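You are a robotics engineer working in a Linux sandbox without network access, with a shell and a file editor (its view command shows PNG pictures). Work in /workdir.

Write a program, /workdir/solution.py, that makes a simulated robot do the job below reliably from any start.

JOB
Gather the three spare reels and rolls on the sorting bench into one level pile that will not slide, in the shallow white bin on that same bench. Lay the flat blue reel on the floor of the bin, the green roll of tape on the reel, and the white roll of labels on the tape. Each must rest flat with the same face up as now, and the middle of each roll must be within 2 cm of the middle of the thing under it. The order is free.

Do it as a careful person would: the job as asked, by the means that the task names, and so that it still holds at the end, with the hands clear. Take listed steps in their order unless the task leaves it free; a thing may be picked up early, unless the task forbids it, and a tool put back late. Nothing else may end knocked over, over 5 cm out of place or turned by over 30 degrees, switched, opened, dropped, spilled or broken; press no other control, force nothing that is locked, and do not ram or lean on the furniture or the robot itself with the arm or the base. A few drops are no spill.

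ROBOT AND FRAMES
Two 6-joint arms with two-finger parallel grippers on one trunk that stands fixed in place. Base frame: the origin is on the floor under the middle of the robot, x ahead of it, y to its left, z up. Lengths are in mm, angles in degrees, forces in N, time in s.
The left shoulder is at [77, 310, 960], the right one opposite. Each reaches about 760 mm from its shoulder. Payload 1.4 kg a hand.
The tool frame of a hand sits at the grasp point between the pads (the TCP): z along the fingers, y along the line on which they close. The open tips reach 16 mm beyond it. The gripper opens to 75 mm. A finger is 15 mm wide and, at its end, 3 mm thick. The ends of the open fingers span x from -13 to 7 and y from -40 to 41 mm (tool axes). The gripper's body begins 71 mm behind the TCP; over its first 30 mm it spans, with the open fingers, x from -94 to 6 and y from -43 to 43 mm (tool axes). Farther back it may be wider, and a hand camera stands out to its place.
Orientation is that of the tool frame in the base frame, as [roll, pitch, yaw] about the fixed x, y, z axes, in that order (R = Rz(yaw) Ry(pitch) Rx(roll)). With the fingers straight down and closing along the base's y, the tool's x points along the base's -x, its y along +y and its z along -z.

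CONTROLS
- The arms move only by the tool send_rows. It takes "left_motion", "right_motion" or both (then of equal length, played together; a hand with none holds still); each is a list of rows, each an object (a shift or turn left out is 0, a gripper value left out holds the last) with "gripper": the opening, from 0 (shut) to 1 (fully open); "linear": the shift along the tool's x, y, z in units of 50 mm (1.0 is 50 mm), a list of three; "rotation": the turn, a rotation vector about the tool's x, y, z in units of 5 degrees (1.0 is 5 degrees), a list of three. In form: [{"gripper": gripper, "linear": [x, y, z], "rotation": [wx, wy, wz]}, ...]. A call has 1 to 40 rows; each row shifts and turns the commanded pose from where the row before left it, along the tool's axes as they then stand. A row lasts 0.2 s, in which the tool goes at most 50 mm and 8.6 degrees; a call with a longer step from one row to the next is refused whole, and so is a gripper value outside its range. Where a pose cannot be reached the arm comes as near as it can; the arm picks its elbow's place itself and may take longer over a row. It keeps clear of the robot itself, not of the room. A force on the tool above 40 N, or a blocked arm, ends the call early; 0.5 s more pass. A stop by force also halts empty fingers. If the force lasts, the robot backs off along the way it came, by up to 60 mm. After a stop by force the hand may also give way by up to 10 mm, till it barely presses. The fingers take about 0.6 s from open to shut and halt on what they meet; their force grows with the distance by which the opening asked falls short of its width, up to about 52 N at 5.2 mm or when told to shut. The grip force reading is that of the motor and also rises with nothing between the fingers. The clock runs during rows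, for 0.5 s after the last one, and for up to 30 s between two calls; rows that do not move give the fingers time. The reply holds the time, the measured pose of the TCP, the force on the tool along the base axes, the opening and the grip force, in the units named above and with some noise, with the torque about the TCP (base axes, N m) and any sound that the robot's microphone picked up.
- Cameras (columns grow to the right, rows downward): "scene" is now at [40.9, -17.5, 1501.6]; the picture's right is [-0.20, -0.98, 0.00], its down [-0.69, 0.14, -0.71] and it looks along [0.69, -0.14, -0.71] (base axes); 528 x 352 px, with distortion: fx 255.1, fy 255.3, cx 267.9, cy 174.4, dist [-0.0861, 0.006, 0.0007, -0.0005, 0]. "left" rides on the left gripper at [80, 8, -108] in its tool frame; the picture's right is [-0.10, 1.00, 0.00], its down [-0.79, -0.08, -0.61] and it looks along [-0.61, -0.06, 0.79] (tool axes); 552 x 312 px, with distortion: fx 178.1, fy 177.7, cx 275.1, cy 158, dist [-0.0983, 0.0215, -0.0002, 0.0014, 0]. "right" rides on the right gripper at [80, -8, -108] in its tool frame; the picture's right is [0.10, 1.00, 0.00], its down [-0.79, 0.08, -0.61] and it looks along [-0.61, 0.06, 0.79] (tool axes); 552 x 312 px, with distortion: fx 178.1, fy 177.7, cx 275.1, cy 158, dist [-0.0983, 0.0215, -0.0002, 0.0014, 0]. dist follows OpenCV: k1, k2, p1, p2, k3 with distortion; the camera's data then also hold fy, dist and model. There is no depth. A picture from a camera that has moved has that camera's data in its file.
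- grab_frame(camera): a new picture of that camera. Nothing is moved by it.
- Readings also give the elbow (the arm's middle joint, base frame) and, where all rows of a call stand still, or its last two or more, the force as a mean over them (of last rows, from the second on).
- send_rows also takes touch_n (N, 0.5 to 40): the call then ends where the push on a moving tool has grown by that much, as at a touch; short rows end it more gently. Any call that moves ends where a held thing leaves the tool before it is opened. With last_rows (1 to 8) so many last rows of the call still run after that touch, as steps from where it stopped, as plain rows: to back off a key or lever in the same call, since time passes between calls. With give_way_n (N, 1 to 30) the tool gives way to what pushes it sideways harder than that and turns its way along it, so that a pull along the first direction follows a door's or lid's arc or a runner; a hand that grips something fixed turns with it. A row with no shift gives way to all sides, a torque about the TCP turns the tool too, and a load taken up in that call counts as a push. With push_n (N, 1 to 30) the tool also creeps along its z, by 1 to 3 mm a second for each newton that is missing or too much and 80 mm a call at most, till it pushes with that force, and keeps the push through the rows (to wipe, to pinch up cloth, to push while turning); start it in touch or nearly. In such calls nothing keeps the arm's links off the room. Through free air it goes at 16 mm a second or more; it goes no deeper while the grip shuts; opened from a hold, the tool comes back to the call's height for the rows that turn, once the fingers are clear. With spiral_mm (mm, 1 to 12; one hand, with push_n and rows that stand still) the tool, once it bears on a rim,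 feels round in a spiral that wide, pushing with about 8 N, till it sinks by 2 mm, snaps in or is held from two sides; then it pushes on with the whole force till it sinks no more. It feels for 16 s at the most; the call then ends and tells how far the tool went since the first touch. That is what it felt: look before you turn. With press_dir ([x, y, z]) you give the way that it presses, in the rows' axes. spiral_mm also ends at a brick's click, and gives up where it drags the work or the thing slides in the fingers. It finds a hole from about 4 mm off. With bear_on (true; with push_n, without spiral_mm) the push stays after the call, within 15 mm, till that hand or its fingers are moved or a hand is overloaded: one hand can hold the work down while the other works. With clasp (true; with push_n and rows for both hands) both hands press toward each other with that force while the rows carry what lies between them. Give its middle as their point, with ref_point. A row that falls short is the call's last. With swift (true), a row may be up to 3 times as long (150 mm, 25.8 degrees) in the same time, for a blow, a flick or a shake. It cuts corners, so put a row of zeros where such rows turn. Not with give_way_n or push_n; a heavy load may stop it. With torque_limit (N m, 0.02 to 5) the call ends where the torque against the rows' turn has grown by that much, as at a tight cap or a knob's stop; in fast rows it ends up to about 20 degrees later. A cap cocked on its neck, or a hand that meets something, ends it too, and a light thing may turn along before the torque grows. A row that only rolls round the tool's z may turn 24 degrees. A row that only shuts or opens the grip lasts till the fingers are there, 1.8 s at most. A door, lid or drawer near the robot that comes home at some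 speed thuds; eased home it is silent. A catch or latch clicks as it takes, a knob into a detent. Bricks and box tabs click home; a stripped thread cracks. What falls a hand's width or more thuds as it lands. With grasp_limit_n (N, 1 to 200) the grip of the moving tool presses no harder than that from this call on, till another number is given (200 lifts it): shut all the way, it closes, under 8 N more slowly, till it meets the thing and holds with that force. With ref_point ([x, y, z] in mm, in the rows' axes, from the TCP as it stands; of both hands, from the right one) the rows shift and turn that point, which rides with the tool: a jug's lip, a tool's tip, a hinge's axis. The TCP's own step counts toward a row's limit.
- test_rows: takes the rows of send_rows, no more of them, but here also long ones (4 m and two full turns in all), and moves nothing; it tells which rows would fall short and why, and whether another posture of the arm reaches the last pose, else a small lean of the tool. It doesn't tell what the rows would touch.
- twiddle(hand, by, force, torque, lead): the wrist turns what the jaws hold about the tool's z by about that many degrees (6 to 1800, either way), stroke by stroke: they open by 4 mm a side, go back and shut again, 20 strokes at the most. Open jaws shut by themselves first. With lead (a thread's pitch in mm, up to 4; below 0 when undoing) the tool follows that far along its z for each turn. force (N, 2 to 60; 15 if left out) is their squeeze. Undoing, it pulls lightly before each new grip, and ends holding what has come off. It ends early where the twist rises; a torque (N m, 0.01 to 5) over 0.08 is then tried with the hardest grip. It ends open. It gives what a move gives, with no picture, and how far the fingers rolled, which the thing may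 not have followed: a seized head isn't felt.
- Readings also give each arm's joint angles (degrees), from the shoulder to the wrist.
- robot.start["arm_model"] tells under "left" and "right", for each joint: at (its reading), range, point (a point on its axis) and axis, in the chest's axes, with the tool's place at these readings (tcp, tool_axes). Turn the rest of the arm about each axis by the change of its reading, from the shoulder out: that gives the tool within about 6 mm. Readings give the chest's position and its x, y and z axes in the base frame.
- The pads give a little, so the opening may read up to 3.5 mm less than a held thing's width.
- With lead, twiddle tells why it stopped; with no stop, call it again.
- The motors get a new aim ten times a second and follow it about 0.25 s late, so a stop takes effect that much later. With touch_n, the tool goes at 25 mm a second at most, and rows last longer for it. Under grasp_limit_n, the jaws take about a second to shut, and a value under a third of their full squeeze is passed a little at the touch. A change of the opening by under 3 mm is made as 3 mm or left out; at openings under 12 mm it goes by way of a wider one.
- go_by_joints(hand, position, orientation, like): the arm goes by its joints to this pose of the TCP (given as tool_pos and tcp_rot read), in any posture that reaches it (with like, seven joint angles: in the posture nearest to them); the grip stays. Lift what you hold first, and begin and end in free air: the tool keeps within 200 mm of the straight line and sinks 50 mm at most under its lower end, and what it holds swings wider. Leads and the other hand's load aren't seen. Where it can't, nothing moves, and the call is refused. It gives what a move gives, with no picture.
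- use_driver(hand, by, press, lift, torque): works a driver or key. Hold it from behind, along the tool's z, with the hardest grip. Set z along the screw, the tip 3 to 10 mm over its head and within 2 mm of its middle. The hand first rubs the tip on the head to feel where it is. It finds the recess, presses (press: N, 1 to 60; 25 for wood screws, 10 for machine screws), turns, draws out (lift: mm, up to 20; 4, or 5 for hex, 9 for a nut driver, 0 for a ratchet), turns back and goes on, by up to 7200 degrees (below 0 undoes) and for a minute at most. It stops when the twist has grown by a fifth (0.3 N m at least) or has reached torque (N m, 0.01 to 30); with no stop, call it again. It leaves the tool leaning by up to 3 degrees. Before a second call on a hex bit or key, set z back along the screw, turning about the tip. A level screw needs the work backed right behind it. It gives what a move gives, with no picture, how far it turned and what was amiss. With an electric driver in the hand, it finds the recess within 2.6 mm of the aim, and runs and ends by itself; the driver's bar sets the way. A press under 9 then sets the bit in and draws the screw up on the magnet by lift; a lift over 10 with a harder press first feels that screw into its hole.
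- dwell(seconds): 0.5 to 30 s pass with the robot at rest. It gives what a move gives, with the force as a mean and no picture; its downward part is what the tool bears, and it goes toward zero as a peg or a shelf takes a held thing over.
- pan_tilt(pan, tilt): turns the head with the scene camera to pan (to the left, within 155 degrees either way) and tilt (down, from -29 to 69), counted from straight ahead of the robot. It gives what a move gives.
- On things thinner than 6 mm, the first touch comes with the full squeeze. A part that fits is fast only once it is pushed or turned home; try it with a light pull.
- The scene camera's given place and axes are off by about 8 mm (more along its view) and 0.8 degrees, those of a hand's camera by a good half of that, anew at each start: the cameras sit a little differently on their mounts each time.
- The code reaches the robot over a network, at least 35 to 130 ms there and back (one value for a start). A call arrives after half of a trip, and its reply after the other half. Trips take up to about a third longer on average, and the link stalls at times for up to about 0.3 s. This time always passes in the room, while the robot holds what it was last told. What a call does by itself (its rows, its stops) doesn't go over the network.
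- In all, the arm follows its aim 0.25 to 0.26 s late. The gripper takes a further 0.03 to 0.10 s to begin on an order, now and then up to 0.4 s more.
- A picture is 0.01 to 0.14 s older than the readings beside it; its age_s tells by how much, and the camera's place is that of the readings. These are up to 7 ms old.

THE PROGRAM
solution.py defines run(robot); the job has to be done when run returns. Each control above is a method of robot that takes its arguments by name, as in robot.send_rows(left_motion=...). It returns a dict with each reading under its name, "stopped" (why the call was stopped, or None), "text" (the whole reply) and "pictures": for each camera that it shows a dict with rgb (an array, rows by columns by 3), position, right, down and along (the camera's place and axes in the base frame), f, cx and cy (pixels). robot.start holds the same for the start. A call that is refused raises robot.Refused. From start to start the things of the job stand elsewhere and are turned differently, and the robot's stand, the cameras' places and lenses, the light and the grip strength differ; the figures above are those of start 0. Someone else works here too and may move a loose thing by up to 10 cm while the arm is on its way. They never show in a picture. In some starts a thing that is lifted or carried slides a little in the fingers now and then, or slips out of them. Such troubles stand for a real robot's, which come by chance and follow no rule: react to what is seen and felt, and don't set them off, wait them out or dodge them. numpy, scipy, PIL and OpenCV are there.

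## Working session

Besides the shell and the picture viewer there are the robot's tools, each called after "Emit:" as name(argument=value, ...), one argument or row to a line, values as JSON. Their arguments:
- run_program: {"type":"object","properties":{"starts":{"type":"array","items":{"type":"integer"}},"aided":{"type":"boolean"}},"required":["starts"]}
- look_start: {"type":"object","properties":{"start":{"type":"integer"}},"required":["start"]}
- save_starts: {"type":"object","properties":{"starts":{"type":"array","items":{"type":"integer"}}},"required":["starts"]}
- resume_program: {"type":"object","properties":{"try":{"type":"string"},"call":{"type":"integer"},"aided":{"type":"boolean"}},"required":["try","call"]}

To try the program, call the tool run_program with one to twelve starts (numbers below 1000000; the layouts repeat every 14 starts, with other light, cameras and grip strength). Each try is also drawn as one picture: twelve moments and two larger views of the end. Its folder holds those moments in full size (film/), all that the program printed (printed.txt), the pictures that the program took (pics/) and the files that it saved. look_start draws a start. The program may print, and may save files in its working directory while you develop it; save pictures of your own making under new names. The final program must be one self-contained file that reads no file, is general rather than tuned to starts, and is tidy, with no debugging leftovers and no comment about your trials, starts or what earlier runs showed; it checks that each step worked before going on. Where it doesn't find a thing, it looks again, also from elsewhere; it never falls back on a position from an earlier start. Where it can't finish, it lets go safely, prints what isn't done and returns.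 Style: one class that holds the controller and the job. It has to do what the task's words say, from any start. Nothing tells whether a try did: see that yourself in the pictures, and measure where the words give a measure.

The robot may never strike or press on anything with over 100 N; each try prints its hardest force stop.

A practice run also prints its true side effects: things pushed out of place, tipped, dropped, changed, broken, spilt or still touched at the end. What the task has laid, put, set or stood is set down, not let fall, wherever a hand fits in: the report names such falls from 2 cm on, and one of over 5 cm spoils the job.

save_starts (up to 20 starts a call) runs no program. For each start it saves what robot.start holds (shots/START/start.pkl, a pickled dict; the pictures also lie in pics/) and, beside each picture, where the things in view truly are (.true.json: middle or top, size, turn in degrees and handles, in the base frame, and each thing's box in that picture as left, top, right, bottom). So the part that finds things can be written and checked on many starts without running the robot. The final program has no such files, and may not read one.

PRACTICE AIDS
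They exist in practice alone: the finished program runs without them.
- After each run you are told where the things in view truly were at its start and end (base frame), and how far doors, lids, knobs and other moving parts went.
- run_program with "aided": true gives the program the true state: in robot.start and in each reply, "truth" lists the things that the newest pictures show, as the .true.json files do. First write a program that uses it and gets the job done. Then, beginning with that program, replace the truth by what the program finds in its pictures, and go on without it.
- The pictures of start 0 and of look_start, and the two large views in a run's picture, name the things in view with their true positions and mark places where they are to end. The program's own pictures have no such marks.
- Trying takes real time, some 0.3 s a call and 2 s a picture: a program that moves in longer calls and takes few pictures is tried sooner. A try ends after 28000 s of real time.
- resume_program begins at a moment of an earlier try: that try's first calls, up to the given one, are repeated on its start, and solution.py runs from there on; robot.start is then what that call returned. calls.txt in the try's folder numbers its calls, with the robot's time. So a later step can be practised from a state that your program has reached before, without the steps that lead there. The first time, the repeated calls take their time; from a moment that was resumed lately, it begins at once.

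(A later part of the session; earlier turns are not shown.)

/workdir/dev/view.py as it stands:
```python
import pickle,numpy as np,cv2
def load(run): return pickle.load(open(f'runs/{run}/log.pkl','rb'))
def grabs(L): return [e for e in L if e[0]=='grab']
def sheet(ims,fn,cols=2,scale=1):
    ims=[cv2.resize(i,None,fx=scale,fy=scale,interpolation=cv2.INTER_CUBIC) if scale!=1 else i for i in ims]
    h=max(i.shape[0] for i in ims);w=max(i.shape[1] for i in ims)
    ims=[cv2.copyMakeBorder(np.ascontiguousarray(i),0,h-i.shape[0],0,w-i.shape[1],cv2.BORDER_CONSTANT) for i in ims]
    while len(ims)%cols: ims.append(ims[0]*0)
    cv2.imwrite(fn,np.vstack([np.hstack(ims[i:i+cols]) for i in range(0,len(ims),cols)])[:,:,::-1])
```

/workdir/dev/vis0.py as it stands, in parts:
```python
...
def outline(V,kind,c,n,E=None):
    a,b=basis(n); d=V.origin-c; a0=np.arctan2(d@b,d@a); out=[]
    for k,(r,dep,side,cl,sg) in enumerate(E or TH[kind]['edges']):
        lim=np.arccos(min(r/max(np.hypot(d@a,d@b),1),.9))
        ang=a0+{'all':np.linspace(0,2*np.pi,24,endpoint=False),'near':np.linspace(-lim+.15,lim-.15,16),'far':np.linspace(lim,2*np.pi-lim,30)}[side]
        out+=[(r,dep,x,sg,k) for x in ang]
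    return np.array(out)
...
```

View /tmp/h.png

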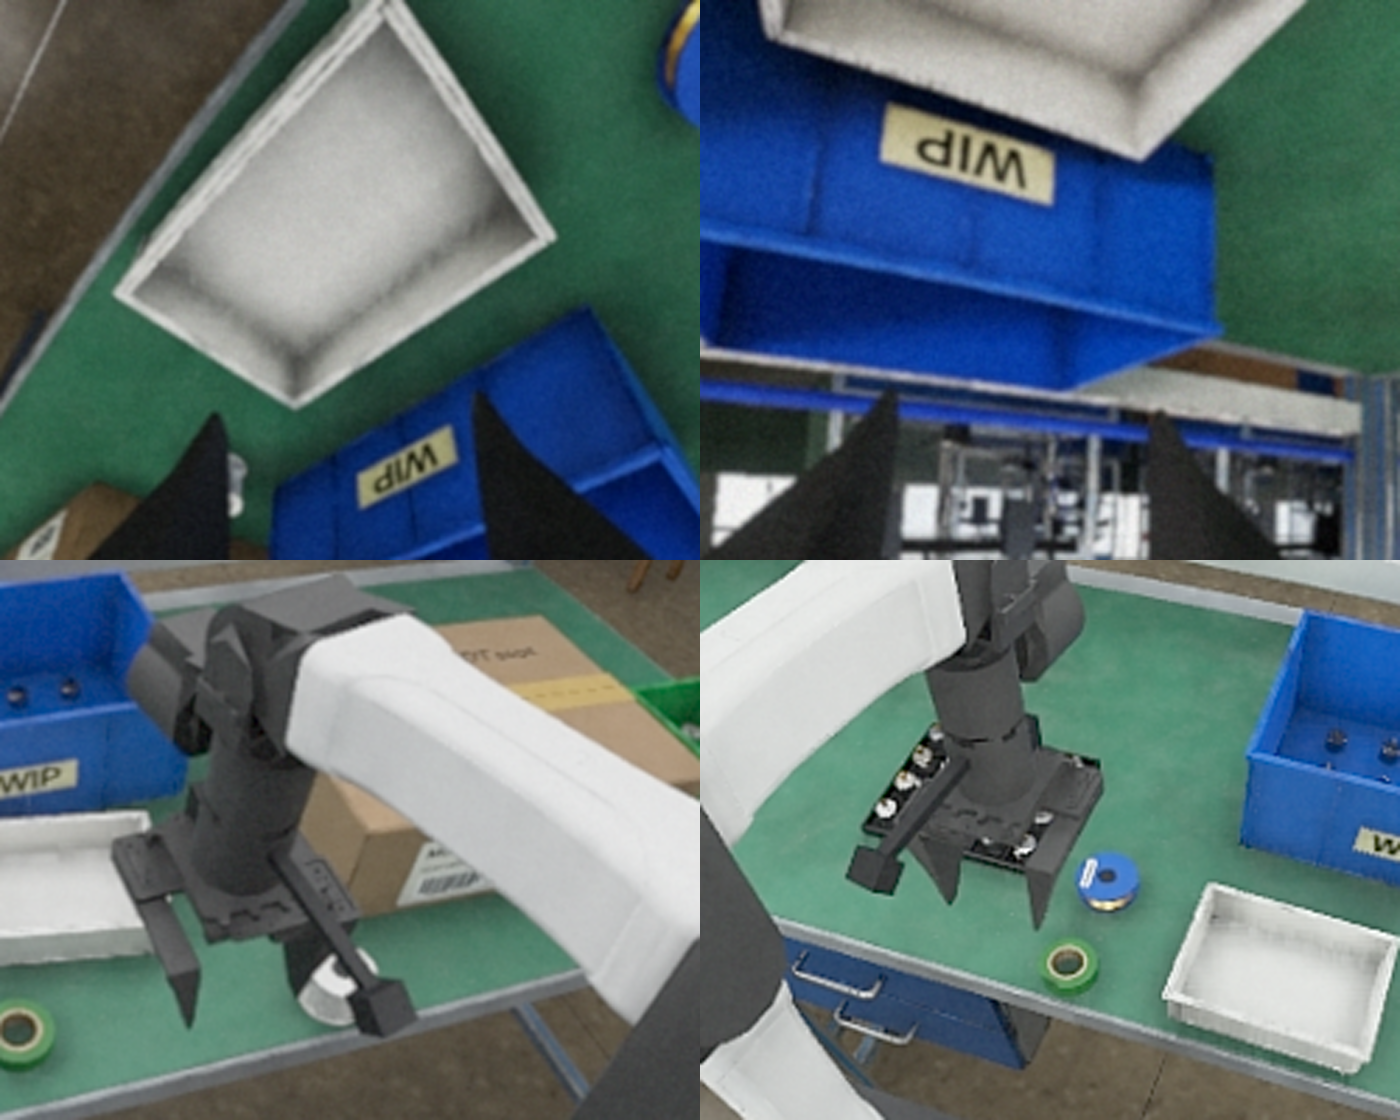

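```bash
cd /workdir; cat > dev/part1.py <<'E'
"""Pile the blue reel, the green tape and the white label roll in the white bin.

The head camera maps the bench. Every grasp and every set-down is then steered by the
hand's own camera, which is first calibrated on the fingers that it sees.
Lengths are in mm, angles in degrees.
"""
from functools import partial
from types import SimpleNamespace

import cv2
import numpy as np
from scipy.spatial.transform import Rotation

UP = np.array([0.0, 0.0, 1.0])
BENCH = 820.0
MAP_LOW, MAP_HIGH, MAP_STEP = np.array([200.0, -700.0]), np.array([950.0, 700.0]), 2.0

# Rings on a top face are (radius, colour, +1 if that colour lies inside the ring).
THINGS = {
    "reel": SimpleNamespace(name="blue reel", radius=35.0, height=22.0, colour="blue", grip=0.0,
                            face=(14, 30), waist=None, rings=[(10.4, "blue", -1)]),
    "tape": SimpleNamespace(name="green tape", radius=31.0, height=19.0, colour="lime", grip=0.0,
                            face=(23, 28), waist=31.0, rings=[(20.5, "lime", -1), (16.6, "cream", -1)]),
    "labels": SimpleNamespace(name="white label roll", radius=30.0, height=45.0, colour="white", grip=14.0,
                              face=(14, 26), waist=26.0, rings=[(10.4, "white", -1)]),
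}
ORDER = ("reel", "tape", "labels")
BIN = SimpleNamespace(half=np.array([100.0, 70.0]), height=50.0, lip=4.0, wall=7.0, floor=3.0)

ARM_AXIS = {"left": np.array([60.0, 300.0]), "right": np.array([60.0, -300.0])}
SIDE = {"left": 1.0, "right": -1.0}
OPENING = 75.0
PINCH = np.array([0.0, 0.0, 12.0])


# ---------------------------------------------------------------- geometry

def unit(vector):
    return vector / np.linalg.norm(vector, axis=-1, keepdims=True)


def turn(vector):
    """Rotation matrix of a rotation vector in degrees."""
    return Rotation.from_rotvec(vector, degrees=True).as_matrix()


def turn_between(start, end):
    """The smallest rotation that takes one direction to another."""
    return Rotation.align_vectors([end], [start])[0].as_matrix()


def angle_between(a, b):
    return float(np.degrees(np.arccos(np.clip(unit(a) @ unit(b), -1, 1))))


def ahead(heading):
    return np.array([np.cos(np.radians(heading)), np.sin(np.radians(heading)), 0.0])


def attitude(heading, tilt):
    """Tool axes that close level, with the fingers tilted from straight down toward a heading."""
    return turn(heading * UP) @ turn([0, -tilt, 0]) @ np.diag([-1.0, 1.0, -1.0])


def to_polar(hand, point):
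    """Bearing, distance and height of a point about an arm's first joint."""
    x, y = point[:2] - ARM_AXIS[hand]
    return np.array([np.degrees(np.arctan2(y, x)), np.hypot(x, y), point[2]])


def from_polar(hand, bearing, distance, height):
    return np.append(ARM_AXIS[hand], height) + distance * ahead(bearing)


def reachable(hand, position, axes):
    """Whether the arm takes this pose with some room left in its elbow and wrist."""
    upper, fore, elbow_offset = 264.0, 252.3, 13.8
    bearing, distance, height = to_polar(hand, position - 166.4 * axes[:, 2] - 44.0 * axes[:, 0])
    link = unit(np.array([axes[:, 2] @ ahead(bearing), axes[2, 2]]))
    wrist = np.array([distance - 20.0, height - 960.0]) - 74.0 * link
    span = np.linalg.norm(wrist)
    if not 150 < span < 508:
        return False
    fore_slope = np.arctan2(wrist[1], wrist[0]) - np.arccos((fore**2 + span**2 - upper**2) / (2 * fore * span))
    return abs(np.degrees(fore_slope - np.arctan2(link[1], link[0])) - elbow_offset) < 85


def within_reach(hand, position, axes):
    """The position, drawn toward the arm as far as is needed to reach it."""
    bearing, distance, height = to_polar(hand, position)
    for nearer in np.arange(distance, 150, -4.0):
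        point = from_polar(hand, bearing, nearer, height)
        if reachable(hand, point, axes):
            return point
    return position


def sweep(hand, start, end, step):
    """Poses from one (position, axes) to another, swung about the arm's first joint."""
    a, b = to_polar(hand, start[0]), to_polar(hand, end[0])
    first, last = turn(-a[0] * UP) @ start[1], turn(-b[0] * UP) @ end[1]
    twist = Rotation.from_matrix(first.T @ last).as_rotvec(degrees=True)
    length = np.linalg.norm((b - a) * [np.radians(max(a[1], b[1])), 1, 1])
    count = int(np.ceil(max(length / step, (np.linalg.norm(twist) + abs(b[0] - a[0])) / 6, 1e-3)))
    poses = []
    for part in np.arange(1, count + 1) / count:
        polar = a + part * (b - a)
        poses.append((from_polar(hand, *polar), turn(polar[0] * UP) @ first @ turn(part * twist)))
    return poses


def hand_points(gap):
    """Points on the fingers, the gripper's body and its camera, in the tool frame."""
    points = []
    for z, thick in ((16, 3), (4, 5), (-12, 8), (-26, 13), (-45, 19), (-65, 25)):
        for x in np.linspace(7, 0.74 * (z - 13) - 7, 4):
            points += [(x, side * (gap / 2 + thick), z) for side in (1, -1)]
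    points += [(x, y, z) for x in (6, -44, -94) for y in (-45, -15, 15, 45) for z in (-71, -101)]
    points += [(-44 + 35 * x, 35 * y, z) for x, y, _ in map(ahead, range(0, 360, 60)) for z in (-140, -190)]
    points += [(x, y, -112) for x in (25, 45, 65) for y in (-12, 12)]
    points += [(x, y, z) for x, z in ((70, -114), (90, -100), (103, -118)) for y in (-20, 0, 20)]
    return np.array(points, float)


def rim_points(kind):
    """Points round a thing's foot, from the middle of its top."""
    thing = THINGS[kind]
    return np.array([thing.radius * ahead(angle) for angle in range(0, 360, 30)]) - thing.height * UP


# ---------------------------------------------------------------- pictures

def ramp(value, zero, one):
    return np.clip((value - zero) / (one - zero), 0, 1).astype(np.float32)


def make_view(picture):
    """A picture with its camera and with colour maps, taken relative to the bench's green mat."""
    rgb = picture["rgb"].astype(np.float32)
    soft = cv2.GaussianBlur(rgb, (0, 0), 0.8)
    log = np.log(soft + 10)
    tones = np.dstack([log[..., 0] - log[..., 1], log[..., 2] - log[..., 1], log[..., 1]])
    red, blue, _ = np.moveaxis(tones, -1, 0)
    mat = (red < -0.35) & (-0.6 < blue) & (blue < -0.08) & (blue > red + 0.1)
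    red, blue, light = np.moveaxis(tones - (np.median(tones[mat], 0) if mat.sum() > 500 else [-0.6, -0.26, 4.7]), -1, 0)
    maps = {
        "mat": ramp(red, 0.35, 0.2) * ramp(np.abs(blue), 0.3, 0.18) * ramp(light, -1.0, -0.75),
        "blue": ramp(blue, 0.5, 0.8),
        "lime": ramp(blue, -0.15, -0.35) * ramp(red, 0.45, 0.25),
        "white": ramp(red, 0.2, 0.4) * ramp(np.abs(blue - 0.26), 0.42, 0.25) * ramp(light, -0.3, 0.15)
        * ramp(red - blue, 0.72, 0.55),
        "cream": ramp(red, 0.25, 0.55) * ramp(blue, 0.25, 0.05) * ramp(light, -0.45, -0.05),
        "card": ramp(red - blue, 0.6, 0.8) * ramp(red, 0.5, 0.7),
        "black": ramp(light, -0.25, -0.6) * ramp(blue, 0.9, 0.6),
        "bright": soft.mean(-1),
    }
    return SimpleNamespace(rgb=rgb, maps=maps, origin=np.array(picture["position"], float),
                           axes=np.array([picture["right"], picture["down"], picture["along"]], float),
                           focal=np.array([picture["f"], picture.get("fy", picture["f"])]),
                           middle=np.array([picture["cx"], picture["cy"]]), dist=picture.get("dist", np.zeros(5)))


def project(view, points):
    local = (points - view.origin) @ view.axes.T
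    depth = np.maximum(local[..., 2], 1.0)
    x, y = local[..., 0] / depth, local[..., 1] / depth
    k1, k2, p1, p2, k3 = view.dist
    r2 = np.minimum(x * x + y * y, 5.0)
    gain = 1 + r2 * (k1 + r2 * (k2 + r2 * k3))
    bent = np.stack([x * gain + 2 * p1 * x * y + p2 * (r2 + 2 * x * x),
                     y * gain + 2 * p2 * x * y + p1 * (r2 + 2 * y * y)], -1)
    return np.clip(bent * view.focal + view.middle, -2000, 2000)


def sample(image, pixels):
    pixels = pixels.astype(np.float32)
    return cv2.remap(image, pixels[..., 0], pixels[..., 1], cv2.INTER_LINEAR)


def level_grid(low, high, height, step=MAP_STEP):
    x, y = np.meshgrid(np.arange(low[0], high[0], step), np.arange(low[1], high[1], step), indexing="ij")
    return np.dstack([x, y, np.full_like(x, height)])


def mean_under(image, mask):
    return cv2.filter2D(image, -1, mask.astype(np.float32) / mask.sum())


def spot_round(view, kind, low, high, top, count):
    """The likeliest middles of a thing's top face at a given height, as (point, score)."""
    thing, border = THINGS[kind], 24
    grid = level_grid(low - border * MAP_STEP, high + border * MAP_STEP, top)
    pixels = project(view, grid)
    colour, bright = sample(view.maps[thing.colour], pixels), sample(view.maps["bright"], pixels)
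    radius = np.hypot(*np.mgrid[-border:border + 1, -border:border + 1]) * MAP_STEP
    face = mean_under(colour, (radius >= thing.face[0]) & (radius <= thing.face[1]))
    beyond = mean_under(colour, np.abs(radius - thing.radius - 9) < 3)
    hub = mean_under(bright, radius < 6) / (mean_under(bright, (radius > 14) & (radius < 26)) + 1)
    score = ramp(face, 0.3, 0.8) * ramp(hub, 0.95, 0.6) * (1 - 0.7 * beyond)
    grid, score = grid[border:-border, border:-border], score[border:-border, border:-border].copy()
    spots = []
    while len(spots) < count and score.max() > 0.1:
        best = np.unravel_index(score.argmax(), score.shape)
        spots.append((grid[best], float(score[best])))
        score[np.linalg.norm(grid - grid[best], axis=-1) < 25] = 0
    return spots


def spot_bin(view, low, high, yaws):
    """The likeliest middle and yaw of the white bin's rim."""
    step, border = 4.0, 36
    grid = level_grid(low - border * step, high + border * step, BENCH + BIN.height, step)
    white = sample(view.maps["white"], project(view, grid))
    offsets = np.dstack(np.mgrid[-border:border + 1, -border:border + 1]) * step
    best = (-1.0, None, None)
    for yaw in yaws:
        outside = (np.abs(offsets @ turn(yaw * UP)[:2, :2]) - BIN.half).max(-1)
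        score = mean_under(white, (outside < -2) & (outside > -22)) - 0.6 * mean_under(white, np.abs(outside - 8) < 5)
        score = score[border:-border, border:-border]
        cell = np.unravel_index(score.argmax(), score.shape)
        if score[cell] > best[0]:
            best = (score[cell], grid[border:-border, border:-border][cell], yaw)
    return best[1:]


def round_outline(kind, eye):
    """The edges of a thing that an eye in the thing's frame sees: (points, along, outward, colour)."""
    thing = THINGS[kind]
    facing, distance = np.arctan2(eye[1], eye[0]), np.hypot(eye[0], eye[1])
    limit = np.arccos(min(thing.radius / distance, 0.9))
    near, far = np.linspace(0.15 - limit, limit - 0.15, 16), np.linspace(limit, 2 * np.pi - limit, 26)

    def arc(radius, z, angles, rise, colour=thing.colour, sign=1):
        out = np.column_stack([np.cos(facing + angles), np.sin(facing + angles), 0 * angles])
        return radius * out + z * UP, np.cross(UP, out), sign * out + rise * UP, colour

    edges = [arc(thing.radius, 0, far if eye[2] > 0 else near, 1),
             arc(thing.radius, -thing.height, near if eye[2] > -thing.height else far, -1)]
    if thing.waist is None:
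        edges.append(arc(thing.radius, -1.5, near, -1))
    elif distance > 0.5 * eye[2] + thing.radius:
        for sign in (1, -1):
            out = ahead(np.degrees(facing + sign * np.arccos(thing.waist / distance)))
            points = thing.waist * out - np.linspace(0.35, 0.65, 4)[:, None] * thing.height * UP
            edges.append((points, np.tile(UP, (4, 1)), np.tile(out, (4, 1)), thing.colour))
    if eye[2] > 0.25 * distance:
        edges += [arc(radius, 0, np.linspace(0, 2 * np.pi, 20, endpoint=False), 0, colour, sign)
                  for radius, colour, sign in thing.rings]
    return edges


def bin_outline(eye):
    """The bin's silhouette: the foot of the walls that face the eye and the rim of the others."""
    edges = []
    for axis, sign in ((0, 1), (0, -1), (1, 1), (1, -1)):
        out, along = sign * np.eye(3)[axis], np.eye(3)[1 - axis]
        foot_shows = (eye @ out - BIN.half[axis]) * BIN.height > BIN.lip * eye[2]
        half, z = (BIN.half - BIN.lip, -BIN.height) if foot_shows else (BIN.half, 0.0)
        points = half[axis] * out + z * UP + np.linspace(-0.9, 0.9, 20)[:, None] * half[1 - axis] * along
        edges.append((points, np.tile(along, (20, 1)), np.tile(out, (20, 1)), "white"))
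    return edges


def finger_outline(gap, _eye):
    """The inner and outer edges of both fingers as the hand's camera sees them, in the tool frame."""
    z = np.linspace(10, -24, 14)
    inner = np.column_stack([np.interp(z, [-26, -2, 13], [-35.5, -19.8, -6.9]), 0 * z + gap / 2 + 0.4, z])
    outer = np.column_stack([0 * z + 6.5, gap / 2 + np.interp(z, [-24, -12, 10], [12.2, 7.4, 3.5]), z])
    edges = []
    for side in (1, -1):
        for line, out in ((inner, -side), (outer, side)):
            points = line * [1, side, 1]
            edges.append((points, unit(np.gradient(points, axis=0)), np.tile([0.0, out, 0.0], (len(z), 1)), "black"))
    return edges


def find_edges(view, pixels, normals, colour, width):
    """How far along each normal the colour ends, to a fraction of a pixel, and whether it does."""
    steps = np.arange(-width - 2, width + 2.01, 0.5)
    probes = pixels[:, None] + steps[:, None] * normals[:, None]
    aside = normals[:, None, ::-1] * [1, -1]
    rgb = sum(sample(view.rgb, probes + k * aside) for k in (-1, 0, 1)) / 3
    slope = np.linalg.norm(rgb[:, 4:] - rgb[:, :-4], axis=-1)
    slope = (slope[:, :-2] + 2 * slope[:, 1:-1] + slope[:, 2:]) / 4
    before, at, after = slope[:, :-2], slope[:, 1:-1], slope[:, 2:]
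    member = sample(view.maps[colour], probes)
    drop, steps = member[:, :-8] - member[:, 8:], steps[4:-4]
    score = np.sqrt(at) * drop * (drop > 0.3) * (at > 8) * (at >= np.maximum(before, after))
    score *= np.exp(-0.5 * (steps / width) ** 2)
    best = (np.arange(len(pixels)), score.argmax(1))
    fraction = 0.25 * (before - after)[best] / np.minimum((before - 2 * at + after)[best], -1e-6)
    return steps[best[1]] + np.clip(fraction, -0.25, 0.25), score[best] > 0


def fit_outline(view, outline, centre, axes, spread, slack=8.0):
    """Fit a body's pose to the picture's edges.

    spread is the doubt in the given pose (three shifts, three turns) and slack how far off, in mm,
    an edge is looked for. The result's quality is the share of the outline that lies on an edge.
    """
    state, prior = np.zeros(6), np.diag(1 / np.square(spread, dtype=float))
    size = np.array(view.rgb.shape[1::-1])
    widest = slack * view.focal[0] / np.linalg.norm(centre - view.origin)

    def pixels_of(points, at):
        return project(view, centre + at[:3] + points @ (turn(at[3:]) @ axes).T)

    for width in (max(widest, 3), max(0.6 * widest, 2.5), max(0.3 * widest, 2.5), 2, 2):
        edges = outline((view.origin - centre - state[:3]) @ turn(state[3:]) @ axes)
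        points, along, outward = (np.vstack([edge[i] for edge in edges]) for i in range(3))
        colours = np.concatenate([[edge[3]] * len(edge[0]) for edge in edges])
        pixels = pixels_of(points, state)
        normals = unit((pixels_of(points + 0.2 * along, state) - pixels)[:, ::-1] * [1, -1] + 1e-9)
        normals *= np.where(np.sum(normals * (pixels_of(points + 0.2 * outward, state) - pixels), 1) < 0, -1, 1)[:, None]
        offsets, found = np.zeros(len(points)), np.zeros(len(points), bool)
        for colour in set(colours):
            rows = colours == colour
            offsets[rows], found[rows] = find_edges(view, pixels[rows], normals[rows], colour, width)
        found &= np.all((pixels > width + 3) & (pixels < size - width - 4), 1)
        slopes = np.column_stack([np.sum((pixels_of(points, state + 0.1 * nudge) - pixels) * normals, 1) / 0.1
                                  for nudge in np.eye(6)])
        change = np.zeros(6)
        for scale in np.maximum(0.5, width * 0.7 ** np.arange(7)):
            weights = 2 * found / (1 + ((offsets - slopes @ change) / scale) ** 2) ** 2
            stiffness = slopes.T @ (slopes * weights[:, None]) + prior
            change = np.linalg.solve(stiffness, slopes.T @ (weights * offsets) - prior @ state)
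        state = state + change
    good = found & (np.abs(offsets - slopes @ change) < 1.0)
    return SimpleNamespace(centre=centre + state[:3], axes=turn(state[3:]) @ axes, quality=float(good.mean()),
                           doubt=np.sqrt(np.diag(np.linalg.inv(stiffness))), pixels=pixels, good=good)
E
cat > dev/tools.py <<'E'
import sys; sys.path.insert(0,'/workdir/dev')
from view import *
np.set_printoptions(precision=1,suppress=True,linewidth=220)
NAMES={'reel':'terminal reel','tape':'insulating tape','labels':'label roll','bin':'parts bin'}
def draw(V,o,S=4,half=60,extra=()):
    cx,cy=np.clip(np.median(o.pixels,0),0,[550,350]).astype(int); im=cv2.copyMakeBorder(V.rgb.astype(np.uint8),300,300,300,300,cv2.BORDER_CONSTANT)[cy+300-half:cy+300+half,cx+300-half:cx+300+half]
    im=cv2.resize(im,None,fx=S,fy=S,interpolation=cv2.INTER_CUBIC)
    for oo in (o,*extra):
      for p,g in zip(oo.pixels,oo.good): cv2.circle(im,tuple(((p-[cx-half,cy-half]+.5)*S-.5).round().astype(int).tolist()),1,(255,255,0) if g else (255,0,0),-1)
    return im
E
cat > dev/t4.py <<'E'
from tools import *; from part1 import *
import time
T=[]
for run in ('004_start0','004_start3','004_start5','004_start10'):
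    G=grabs(load(run)); g=G[0]; V=make_view(g[2]['pictures']['scene']); t0=time.time()
    for kind,t in THINGS.items():
        tr=np.array(g[4][NAMES[kind]]['centre']);tr[2]=820+t.height
        for c,s in spot_round(V,kind,MAP_LOW,MAP_HIGH,tr[2],3):
            o=fit_outline(V,partial(round_outline,kind),c,np.eye(3),[10,10,2,.5,.5,.1])
            print(run,kind,'s %.2f q %.2f'%(s,o.quality),o.centre-tr)
    tb=g[4]['parts bin']; tr=np.array(tb['centre'])+[0,0,25]
    c,y=spot_bin(V,MAP_LOW,MAP_HIGH,range(0,180,6)); o=fit_outline(V,bin_outline,c,turn(y*UP),[15,15,2,.5,.5,6],15)
    print('bin',c-tr,y,tb['yaw'],o.centre-tr,np.degrees(np.arctan2(o.axes[1,0],o.axes[0,0])),o.quality,time.time()-t0); T.append(draw(V,o,3.5,50))
    for i in (13,14,24,25,34,35):
        g=G[i]
        if g[1]=='scene': continue
        V=make_view(g[2]['pictures'][g[1]])
        c,y=spot_bin(V,tr[:2]-50,tr[:2]+50,tb['yaw']+np.arange(-12,13,6)); o=fit_outline(V,bin_outline,c,turn(y*UP),[25,25,12,5,5,6],18)
        print('   ',i,c-tr,o.centre-tr,np.degrees(o.axes[:2,2]),'q%.2f'%o.quality,o.doubt)
        if i in (24,34): T.append(draw(V,o,1.4,125))
sheet(T,'/tmp/h.png',3)
E
python3 dev/t4.py
```

```text
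004_start0 reel s 0.98 q 0.59 [12.5 22.   0.1]
004_start0 reel s 0.54 q 0.21 [-276.7  150.7   -0.3]
004_start0 reel s 0.51 q 0.21 [ 189.3 -400.4    0.8]
004_start0 tape s 0.51 q 0.54 [ 6.6 13.8  0.1]
004_start0 labels s 0.80 q 0.99 [14.2 12.2  0.4]
004_start0 labels s 0.47 q 0.37 [163.8 221.9  -0.2]
004_start0 labels s 0.43 q 0.24 [163.4 175.4  -0.1]
bin [-6. 52.  0.] 0 89.0 [-9.7 52.2 -0.1] -0.7289099829234602 0.45 0.7402064800262451
    14 [-10. -30.   0.] [ 14.7 -24.6 -16. ] [-2.8  1.1] q0.97 [0.8 0.5 0.5 0.5 0.4 0.4]
    24 [-50. -38.   0.] [-27.1 -19.4 -19. ] [5.3 2. ] q0.96 [0.3 0.4 0.7 0.3 0.4 0.2]
    25 [-22. -30.   0.] [ -9.8 -17.3  -3.8] [2.7 1.8] q0.95 [0.3 0.4 0.6 0.3 0.3 0.2]
    34 [-18. -26.   0.] [-16.7 -23.5   0.7] [2.2 2.5] q0.44 [11.5  7.6 10.4  2.6  3.6  2.6]
    35 [ -6. -18.   0.] [ -2.8 -16.7  -0.7] [2.3 1.9] q0.60 [1.4 1.  0.4 0.6 0.7 0.7]
004_start3 reel s 0.91 q 0.67 [9.  7.1 0.5]
004_start3 reel s 0.55 q 0.13 [398.  -30.6  -0.1]
004_start3 reel s 0.55 q 0.12 [457.8 -30.6  -0.1]
004_start3 tape s 0.43 q 0.92 [5.4 6.3 0.5]
004_start3 labels s 0.81 q 0.97 [-0.5  4.8  0.3]
004_start3 labels s 0.54 q 0.34 [315.2 233.2  -0. ]
004_start3 labels s 0.46 q 0.16 [-40.7  -2.7   0.4]
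bin [11. -2.  0.] 78 -99.0 [6.7 3.6 0.2] 74.21598004693128 0.3625 0.7248408794403076
    14 [-30. -18.   0.] [-18.6 -17.8  -2.4] [ 3.2 -0.9] q0.91 [0.5 0.4 0.4 0.4 0.4 0.3]
    24 [ 6. 14.  0.] [-11.8  -7.7  11.1] [ 1.9 -2.3] q0.88 [1.  0.6 0.9 0.4 0.4 0.5]
    25 [14. 18.  0.] [-3.5  3.2  7.4] [ 1.3 -0.6] q0.79 [1.2 1.3 0.9 0.3 0.4 0.4]
    34 [-18.  -2.   0.] [-19.8  -7.3   4.7] [ 3.1 -1.5] q0.62 [1.4 1.1 0.6 1.  1.  0.7]
    35 [-10.  -2.   0.] [-15.5  -6.8   6.7] [ 2.4 -1. ] q0.69 [0.9 0.7 0.4 0.6 0.6 0.5]
004_start5 reel s 1.00 q 0.44 [-13.8 -13.2  -0.1]
004_start5 reel s 0.53 q 0.24 [-305.9  416.6   -0.1]
004_start5 reel s 0.41 q 0.13 [  77.4 -253.1    0.3]
004_start5 tape s 0.80 q 0.60 [-11.  -12.8   0.3]
004_start5 labels s 0.81 q 0.99 [-15.  -11.7  -0.7]
004_start5 labels s 0.48 q 0.11 [  55.  -222.7   -0.1]
004_start5 labels s 0.47 q 0.10 [-55.1 172.    0. ]
bin [ -7. -12.   0.] 24 -158.0 [-16.2 -16.3   0.2] 21.484773748724102 0.5125 0.6983654499053955
    14 [-34.  42.   0.] [-18.1  23.2  -9. ] [ 2.6 -2.3] q0.88 [0.3 0.9 0.4 0.2 0.3 0.2]
    24 [-34. -18.   0.] [-18.4 -14.9   3. ] [-0.7 -0.1] q0.56 [1.4 1.  1.2 1.1 0.7 0.7]
    25 [-34. -22.   0.] [-22.8 -16.9   1.9] [-2.   0.4] q0.49 [1.3 1.1 1.5 1.2 0.5 0.7]
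    34 [-6. -2.  0.] [-11.6  -5.    7.1] [ 1.4 -0.1] q0.69 [1.5 0.6 0.7 0.6 0.8 0.2]
    35 [-2.  2.  0.] [-9.7 -3.1  4.4] [1.4 0. ] q0.69 [1.3 0.5 0.5 0.5 0.6 0.2]
004_start10 reel s 1.00 q 0.63 [-2.6 -0.7 -0.3]
004_start10 reel s 0.69 q 0.31 [-210.7  266.2   -0.1]
004_start10 reel s 0.42 q 0.24 [-209.1  170.8   -0.1]
004_start10 tape s 0.96 q 0.79 [-2.9 -2.  -0. ]
004_start10 labels s 0.81 q 0.99 [ 1.4 -0.3 -0.6]
004_start10 labels s 0.46 q 0.13 [-207.4  199.1   -0.1]
004_start10 labels s 0.44 q 0.15 [-207.7  242.3   -0.1]
bin [-22.  -4.   0.] 90 -91.0 [-27.3  -4.8  -0.2] 89.5633744643973 0.3875 0.6893885135650635
    14 [ 2. 18.  0.] [ 6.8 21.4 -9.1] [3.  1.2] q0.28 [ 3.6 16.3  7.3  3.5  4.   2. ]
    24 [ 18. -34.   0.] [  8.7 -23.    3.5] [-1.2 -3.5] q0.35 [ 5.7 18.1  9.1  4.   1.9  2.3]
    25 [ 10. -42.   0.] [  4.4 -29.4   6.1] [-1.2 -2. ] q0.28 [ 5.6 20.3  8.9  4.   3.7  2.2]
    34 [ 34. -50.   0.] [ 32.1 -48.4  -4.9] [-3.3  3.1] q0.51 [3.7 4.7 1.8 3.2 2.9 2.8]
    35 [ 30. -50.   0.] [ 18.5 -35.6   5.7] [-3.6  3. ] q0.53 [4.6 0.9 2.8 2.  1.9 1.9]
```

View /tmp/h.png

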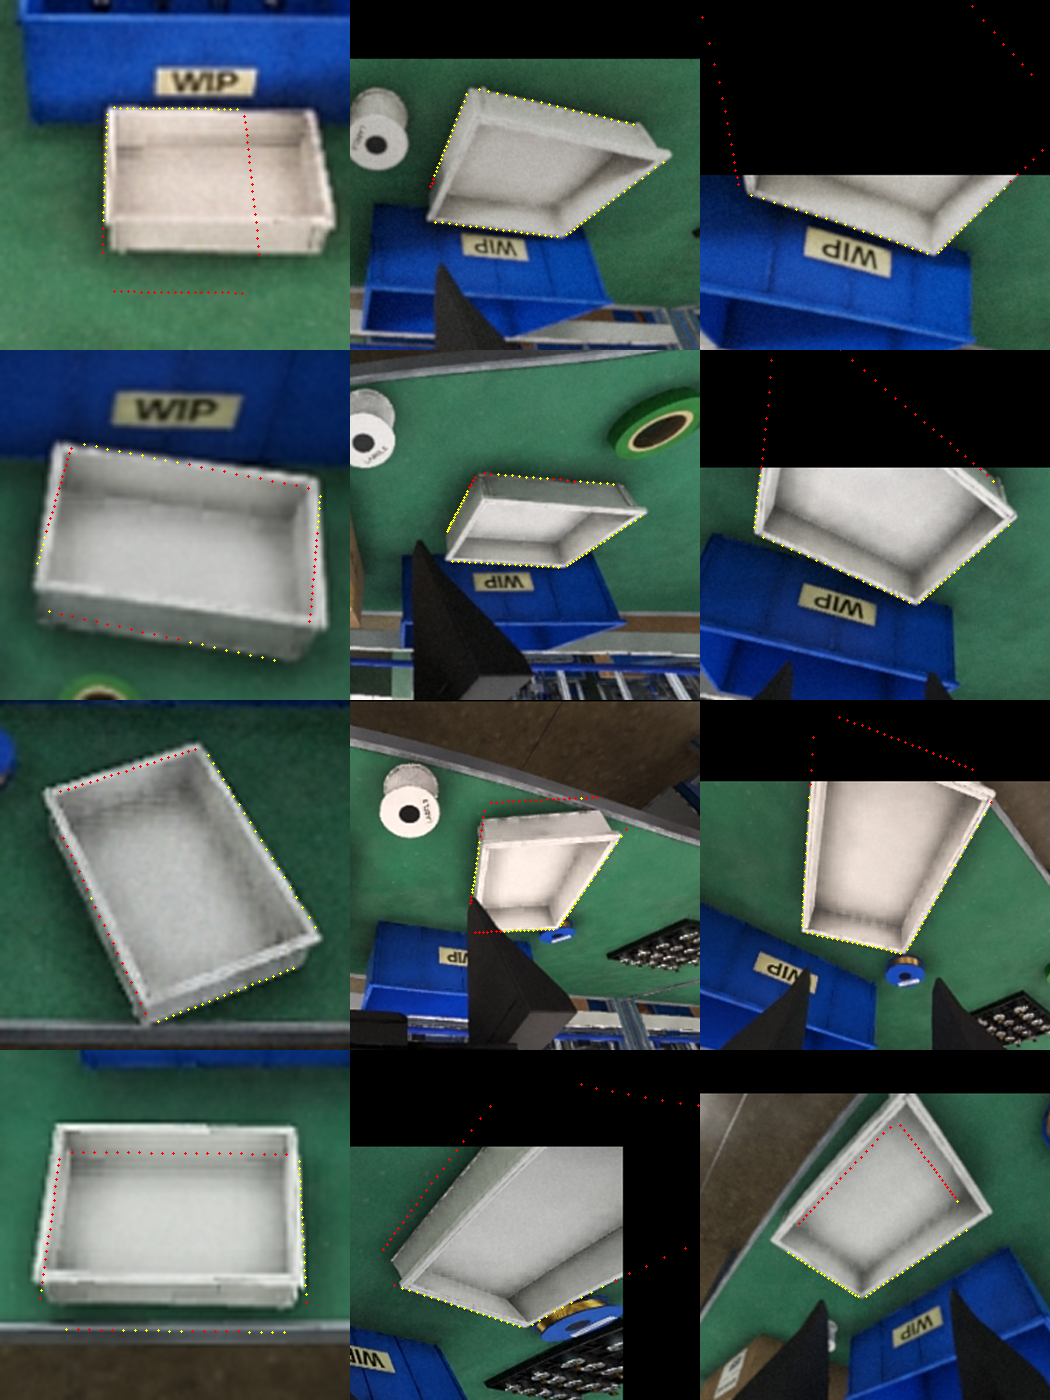

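```bash
cd /workdir; python3 - <<'E'
s=open('dev/part1.py').read()
a=s.index('def spot_bin'); b=s.index('def round_outline')
s=s[:a]+'''def spot_bin(view, middle, leeway, yaws):
    """The likeliest middle and yaw of the white bin's rim, from its silhouette near a guessed middle."""
    step, border = 4.0, 60
    grid = level_grid(middle - leeway - border * step, middle + leeway + border * step, middle[2], step)
    pixels = project(view, grid)
    white, shown = sample(view.maps["white"], pixels), sample(np.ones_like(view.maps["white"]), pixels)
    eye = view.origin - middle
    best = (-1.0, None, None)
    for yaw in yaws:
        rim = bin_corners(BIN.half, 0.0) @ turn(yaw * UP).T
        foot = bin_corners(BIN.half - BIN.lip, -BIN.height) @ turn(yaw * UP).T
        foot = eye + (foot - eye) * eye[2] / (eye[2] + BIN.height)
        hull = cv2.convexHull(np.round(np.vstack([rim, foot])[:, 1::-1] / step + border).astype(np.int32))
        shape = cv2.fillConvexPoly(np.zeros((2 * border + 1,) * 2, np.uint8), hull, 1)
        band = np.ones((9, 9), np.uint8)
        contrast = white - 0.5 * shown
        score = mean_under(contrast, shape - cv2.erode(shape, band)) - mean_under(contrast, cv2.dilate(shape, band) - shape)
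        score = score[border:-border, border:-border]
        cell = np.unravel_index(score.argmax(), score.shape)
        if score[cell] > best[0]:
            best = (score[cell], grid[border:-border, border:-border][cell], yaw)
    return best[1:]


def bin_corners(half, z):
    return np.array([[x * half[0], y * half[1], z] for x, y in ((1, 1), (1, -1), (-1, -1), (-1, 1))])


'''+s[b:]
open('dev/part1.py','w').write(s)
s=open('dev/t4.py').read()
s=s.replace("c,y=spot_bin(V,MAP_LOW,MAP_HIGH,range(0,180,6));","gr=level_grid(MAP_LOW,MAP_HIGH,870,4.); w=cv2.blur(sample(V.maps['white'],project(V,gr)),(33,33)); c=gr[np.unravel_index(w.argmax(),w.shape)]; c,y=spot_bin(V,c,70,range(0,180,5));")
s=s.replace("spot_bin(V,tr[:2]-50,tr[:2]+50,","spot_bin(V,tr,50,").replace("print(run,kind,","0 and print(run,kind,")
open('dev/t4.py','w').write(s)
E
python3 dev/t4.py
```

```text
bin [ 8. 14.  0.] 90 89.0 [ 8.9 22.   0.1] 88.9093427175638 0.5 0.5424847602844238
    14 [-10. -18.   0.] [ 14.7 -24.6 -16. ] [-2.8  1.1] q0.97 [0.8 0.5 0.5 0.5 0.4 0.4]
    24 [-26. -18.   0.] [-49.2 -34.7  38.2] [-1.1  2.8] q0.46 [0.5 1.6 3.6 1.6 2.9 0.6]
    25 [-14. -22.   0.] [ -9.8 -17.3  -3.8] [2.7 1.8] q0.95 [0.3 0.4 0.6 0.3 0.3 0.2]
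    34 [-22. -26.   0.] [-17.5 -23.8   1.4] [2.1 2.6] q0.44 [11.5  7.6 10.4  2.6  3.6  2.6]
    35 [-10. -18.   0.] [ -2.9 -16.7  -0.7] [2.3 1.9] q0.60 [1.4 1.  0.4 0.6 0.7 0.7]
bin [9. 4. 0.] 80 -99.0 [6.9 3.6 0.3] 74.14068218351397 0.3625 0.49388718605041504
    14 [-22. -18.   0.] [-18.6 -17.8  -2.4] [ 3.2 -0.9] q0.91 [0.5 0.4 0.4 0.4 0.4 0.3]
    24 [ 6. 10.  0.] [-11.8  -7.7  11.1] [ 1.9 -2.3] q0.88 [1.  0.6 0.9 0.4 0.4 0.5]
    25 [10. 14.  0.] [-3.5  3.2  7.4] [ 1.3 -0.6] q0.79 [1.2 1.3 0.9 0.3 0.4 0.4]
    34 [-18.  -6.   0.] [-19.8  -7.3   4.6] [ 3.1 -1.6] q0.62 [1.4 1.1 0.6 1.  1.  0.7]
    35 [-14.  -2.   0.] [-15.6  -6.7   6.7] [ 2.4 -1. ] q0.69 [0.9 0.8 0.4 0.6 0.6 0.5]
bin [-13. -14.   0.] 20 -158.0 [-16.2 -16.3   0.2] 21.44112414962879 0.5125 0.5421433448791504
    14 [-30.  46.   0.] [-18.1  23.2  -9. ] [ 2.6 -2.3] q0.88 [0.3 0.9 0.4 0.2 0.3 0.2]
    24 [-6. -6.  0.] [ -4.7 -10.3   0.9] [ 3.1 -0.7] q0.89 [0.6 0.7 0.8 0.6 0.5 0.4]
    25 [-6. -6.  0.] [-1.  -8.6 -1.8] [ 2.6 -0.6] q0.81 [0.6 0.6 0.7 0.5 0.4 0.4]
    34 [-6. -2.  0.] [-11.6  -5.    7.1] [ 1.4 -0.1] q0.69 [1.5 0.6 0.7 0.6 0.8 0.2]
    35 [-10.  -2.   0.] [-9.7 -3.1  4.4] [1.4 0. ] q0.69 [1.3 0.5 0.5 0.5 0.6 0.2]
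bin [ 0. -2.  0.] 90 -91.0 [-4.3 -5.1  0.1] 89.028870762571 0.5 0.5308656692504883
    14 [ 26. -42.   0.] [ 12.5 -15.9  19.9] [-5.4 -3.9] q0.62 [1.1 2.2 1.4 0.6 0.5 0.5]
    24 [10. -2.  0.] [11.3 -1.7 -1.6] [-2.2  0. ] q0.57 [4.5 6.  6.6 2.1 1.3 1.1]
    25 [10.  2.  0.] [ 9.5 -0.2 -3.1] [-2.2  0.1] q0.45 [5.3 8.7 7.5 2.7 1.7 1.5]
    34 [ 30. -50.   0.] [  4.7 -19.5  24.3] [-3.8  2.4] q0.94 [0.6 0.2 0.6 0.3 0.7 0.2]
    35 [ 26. -50.   0.] [  3.7 -19.5  20.2] [-3.7  2.6] q0.78 [0.6 0.5 0.4 0.4 0.6 0.4]
```

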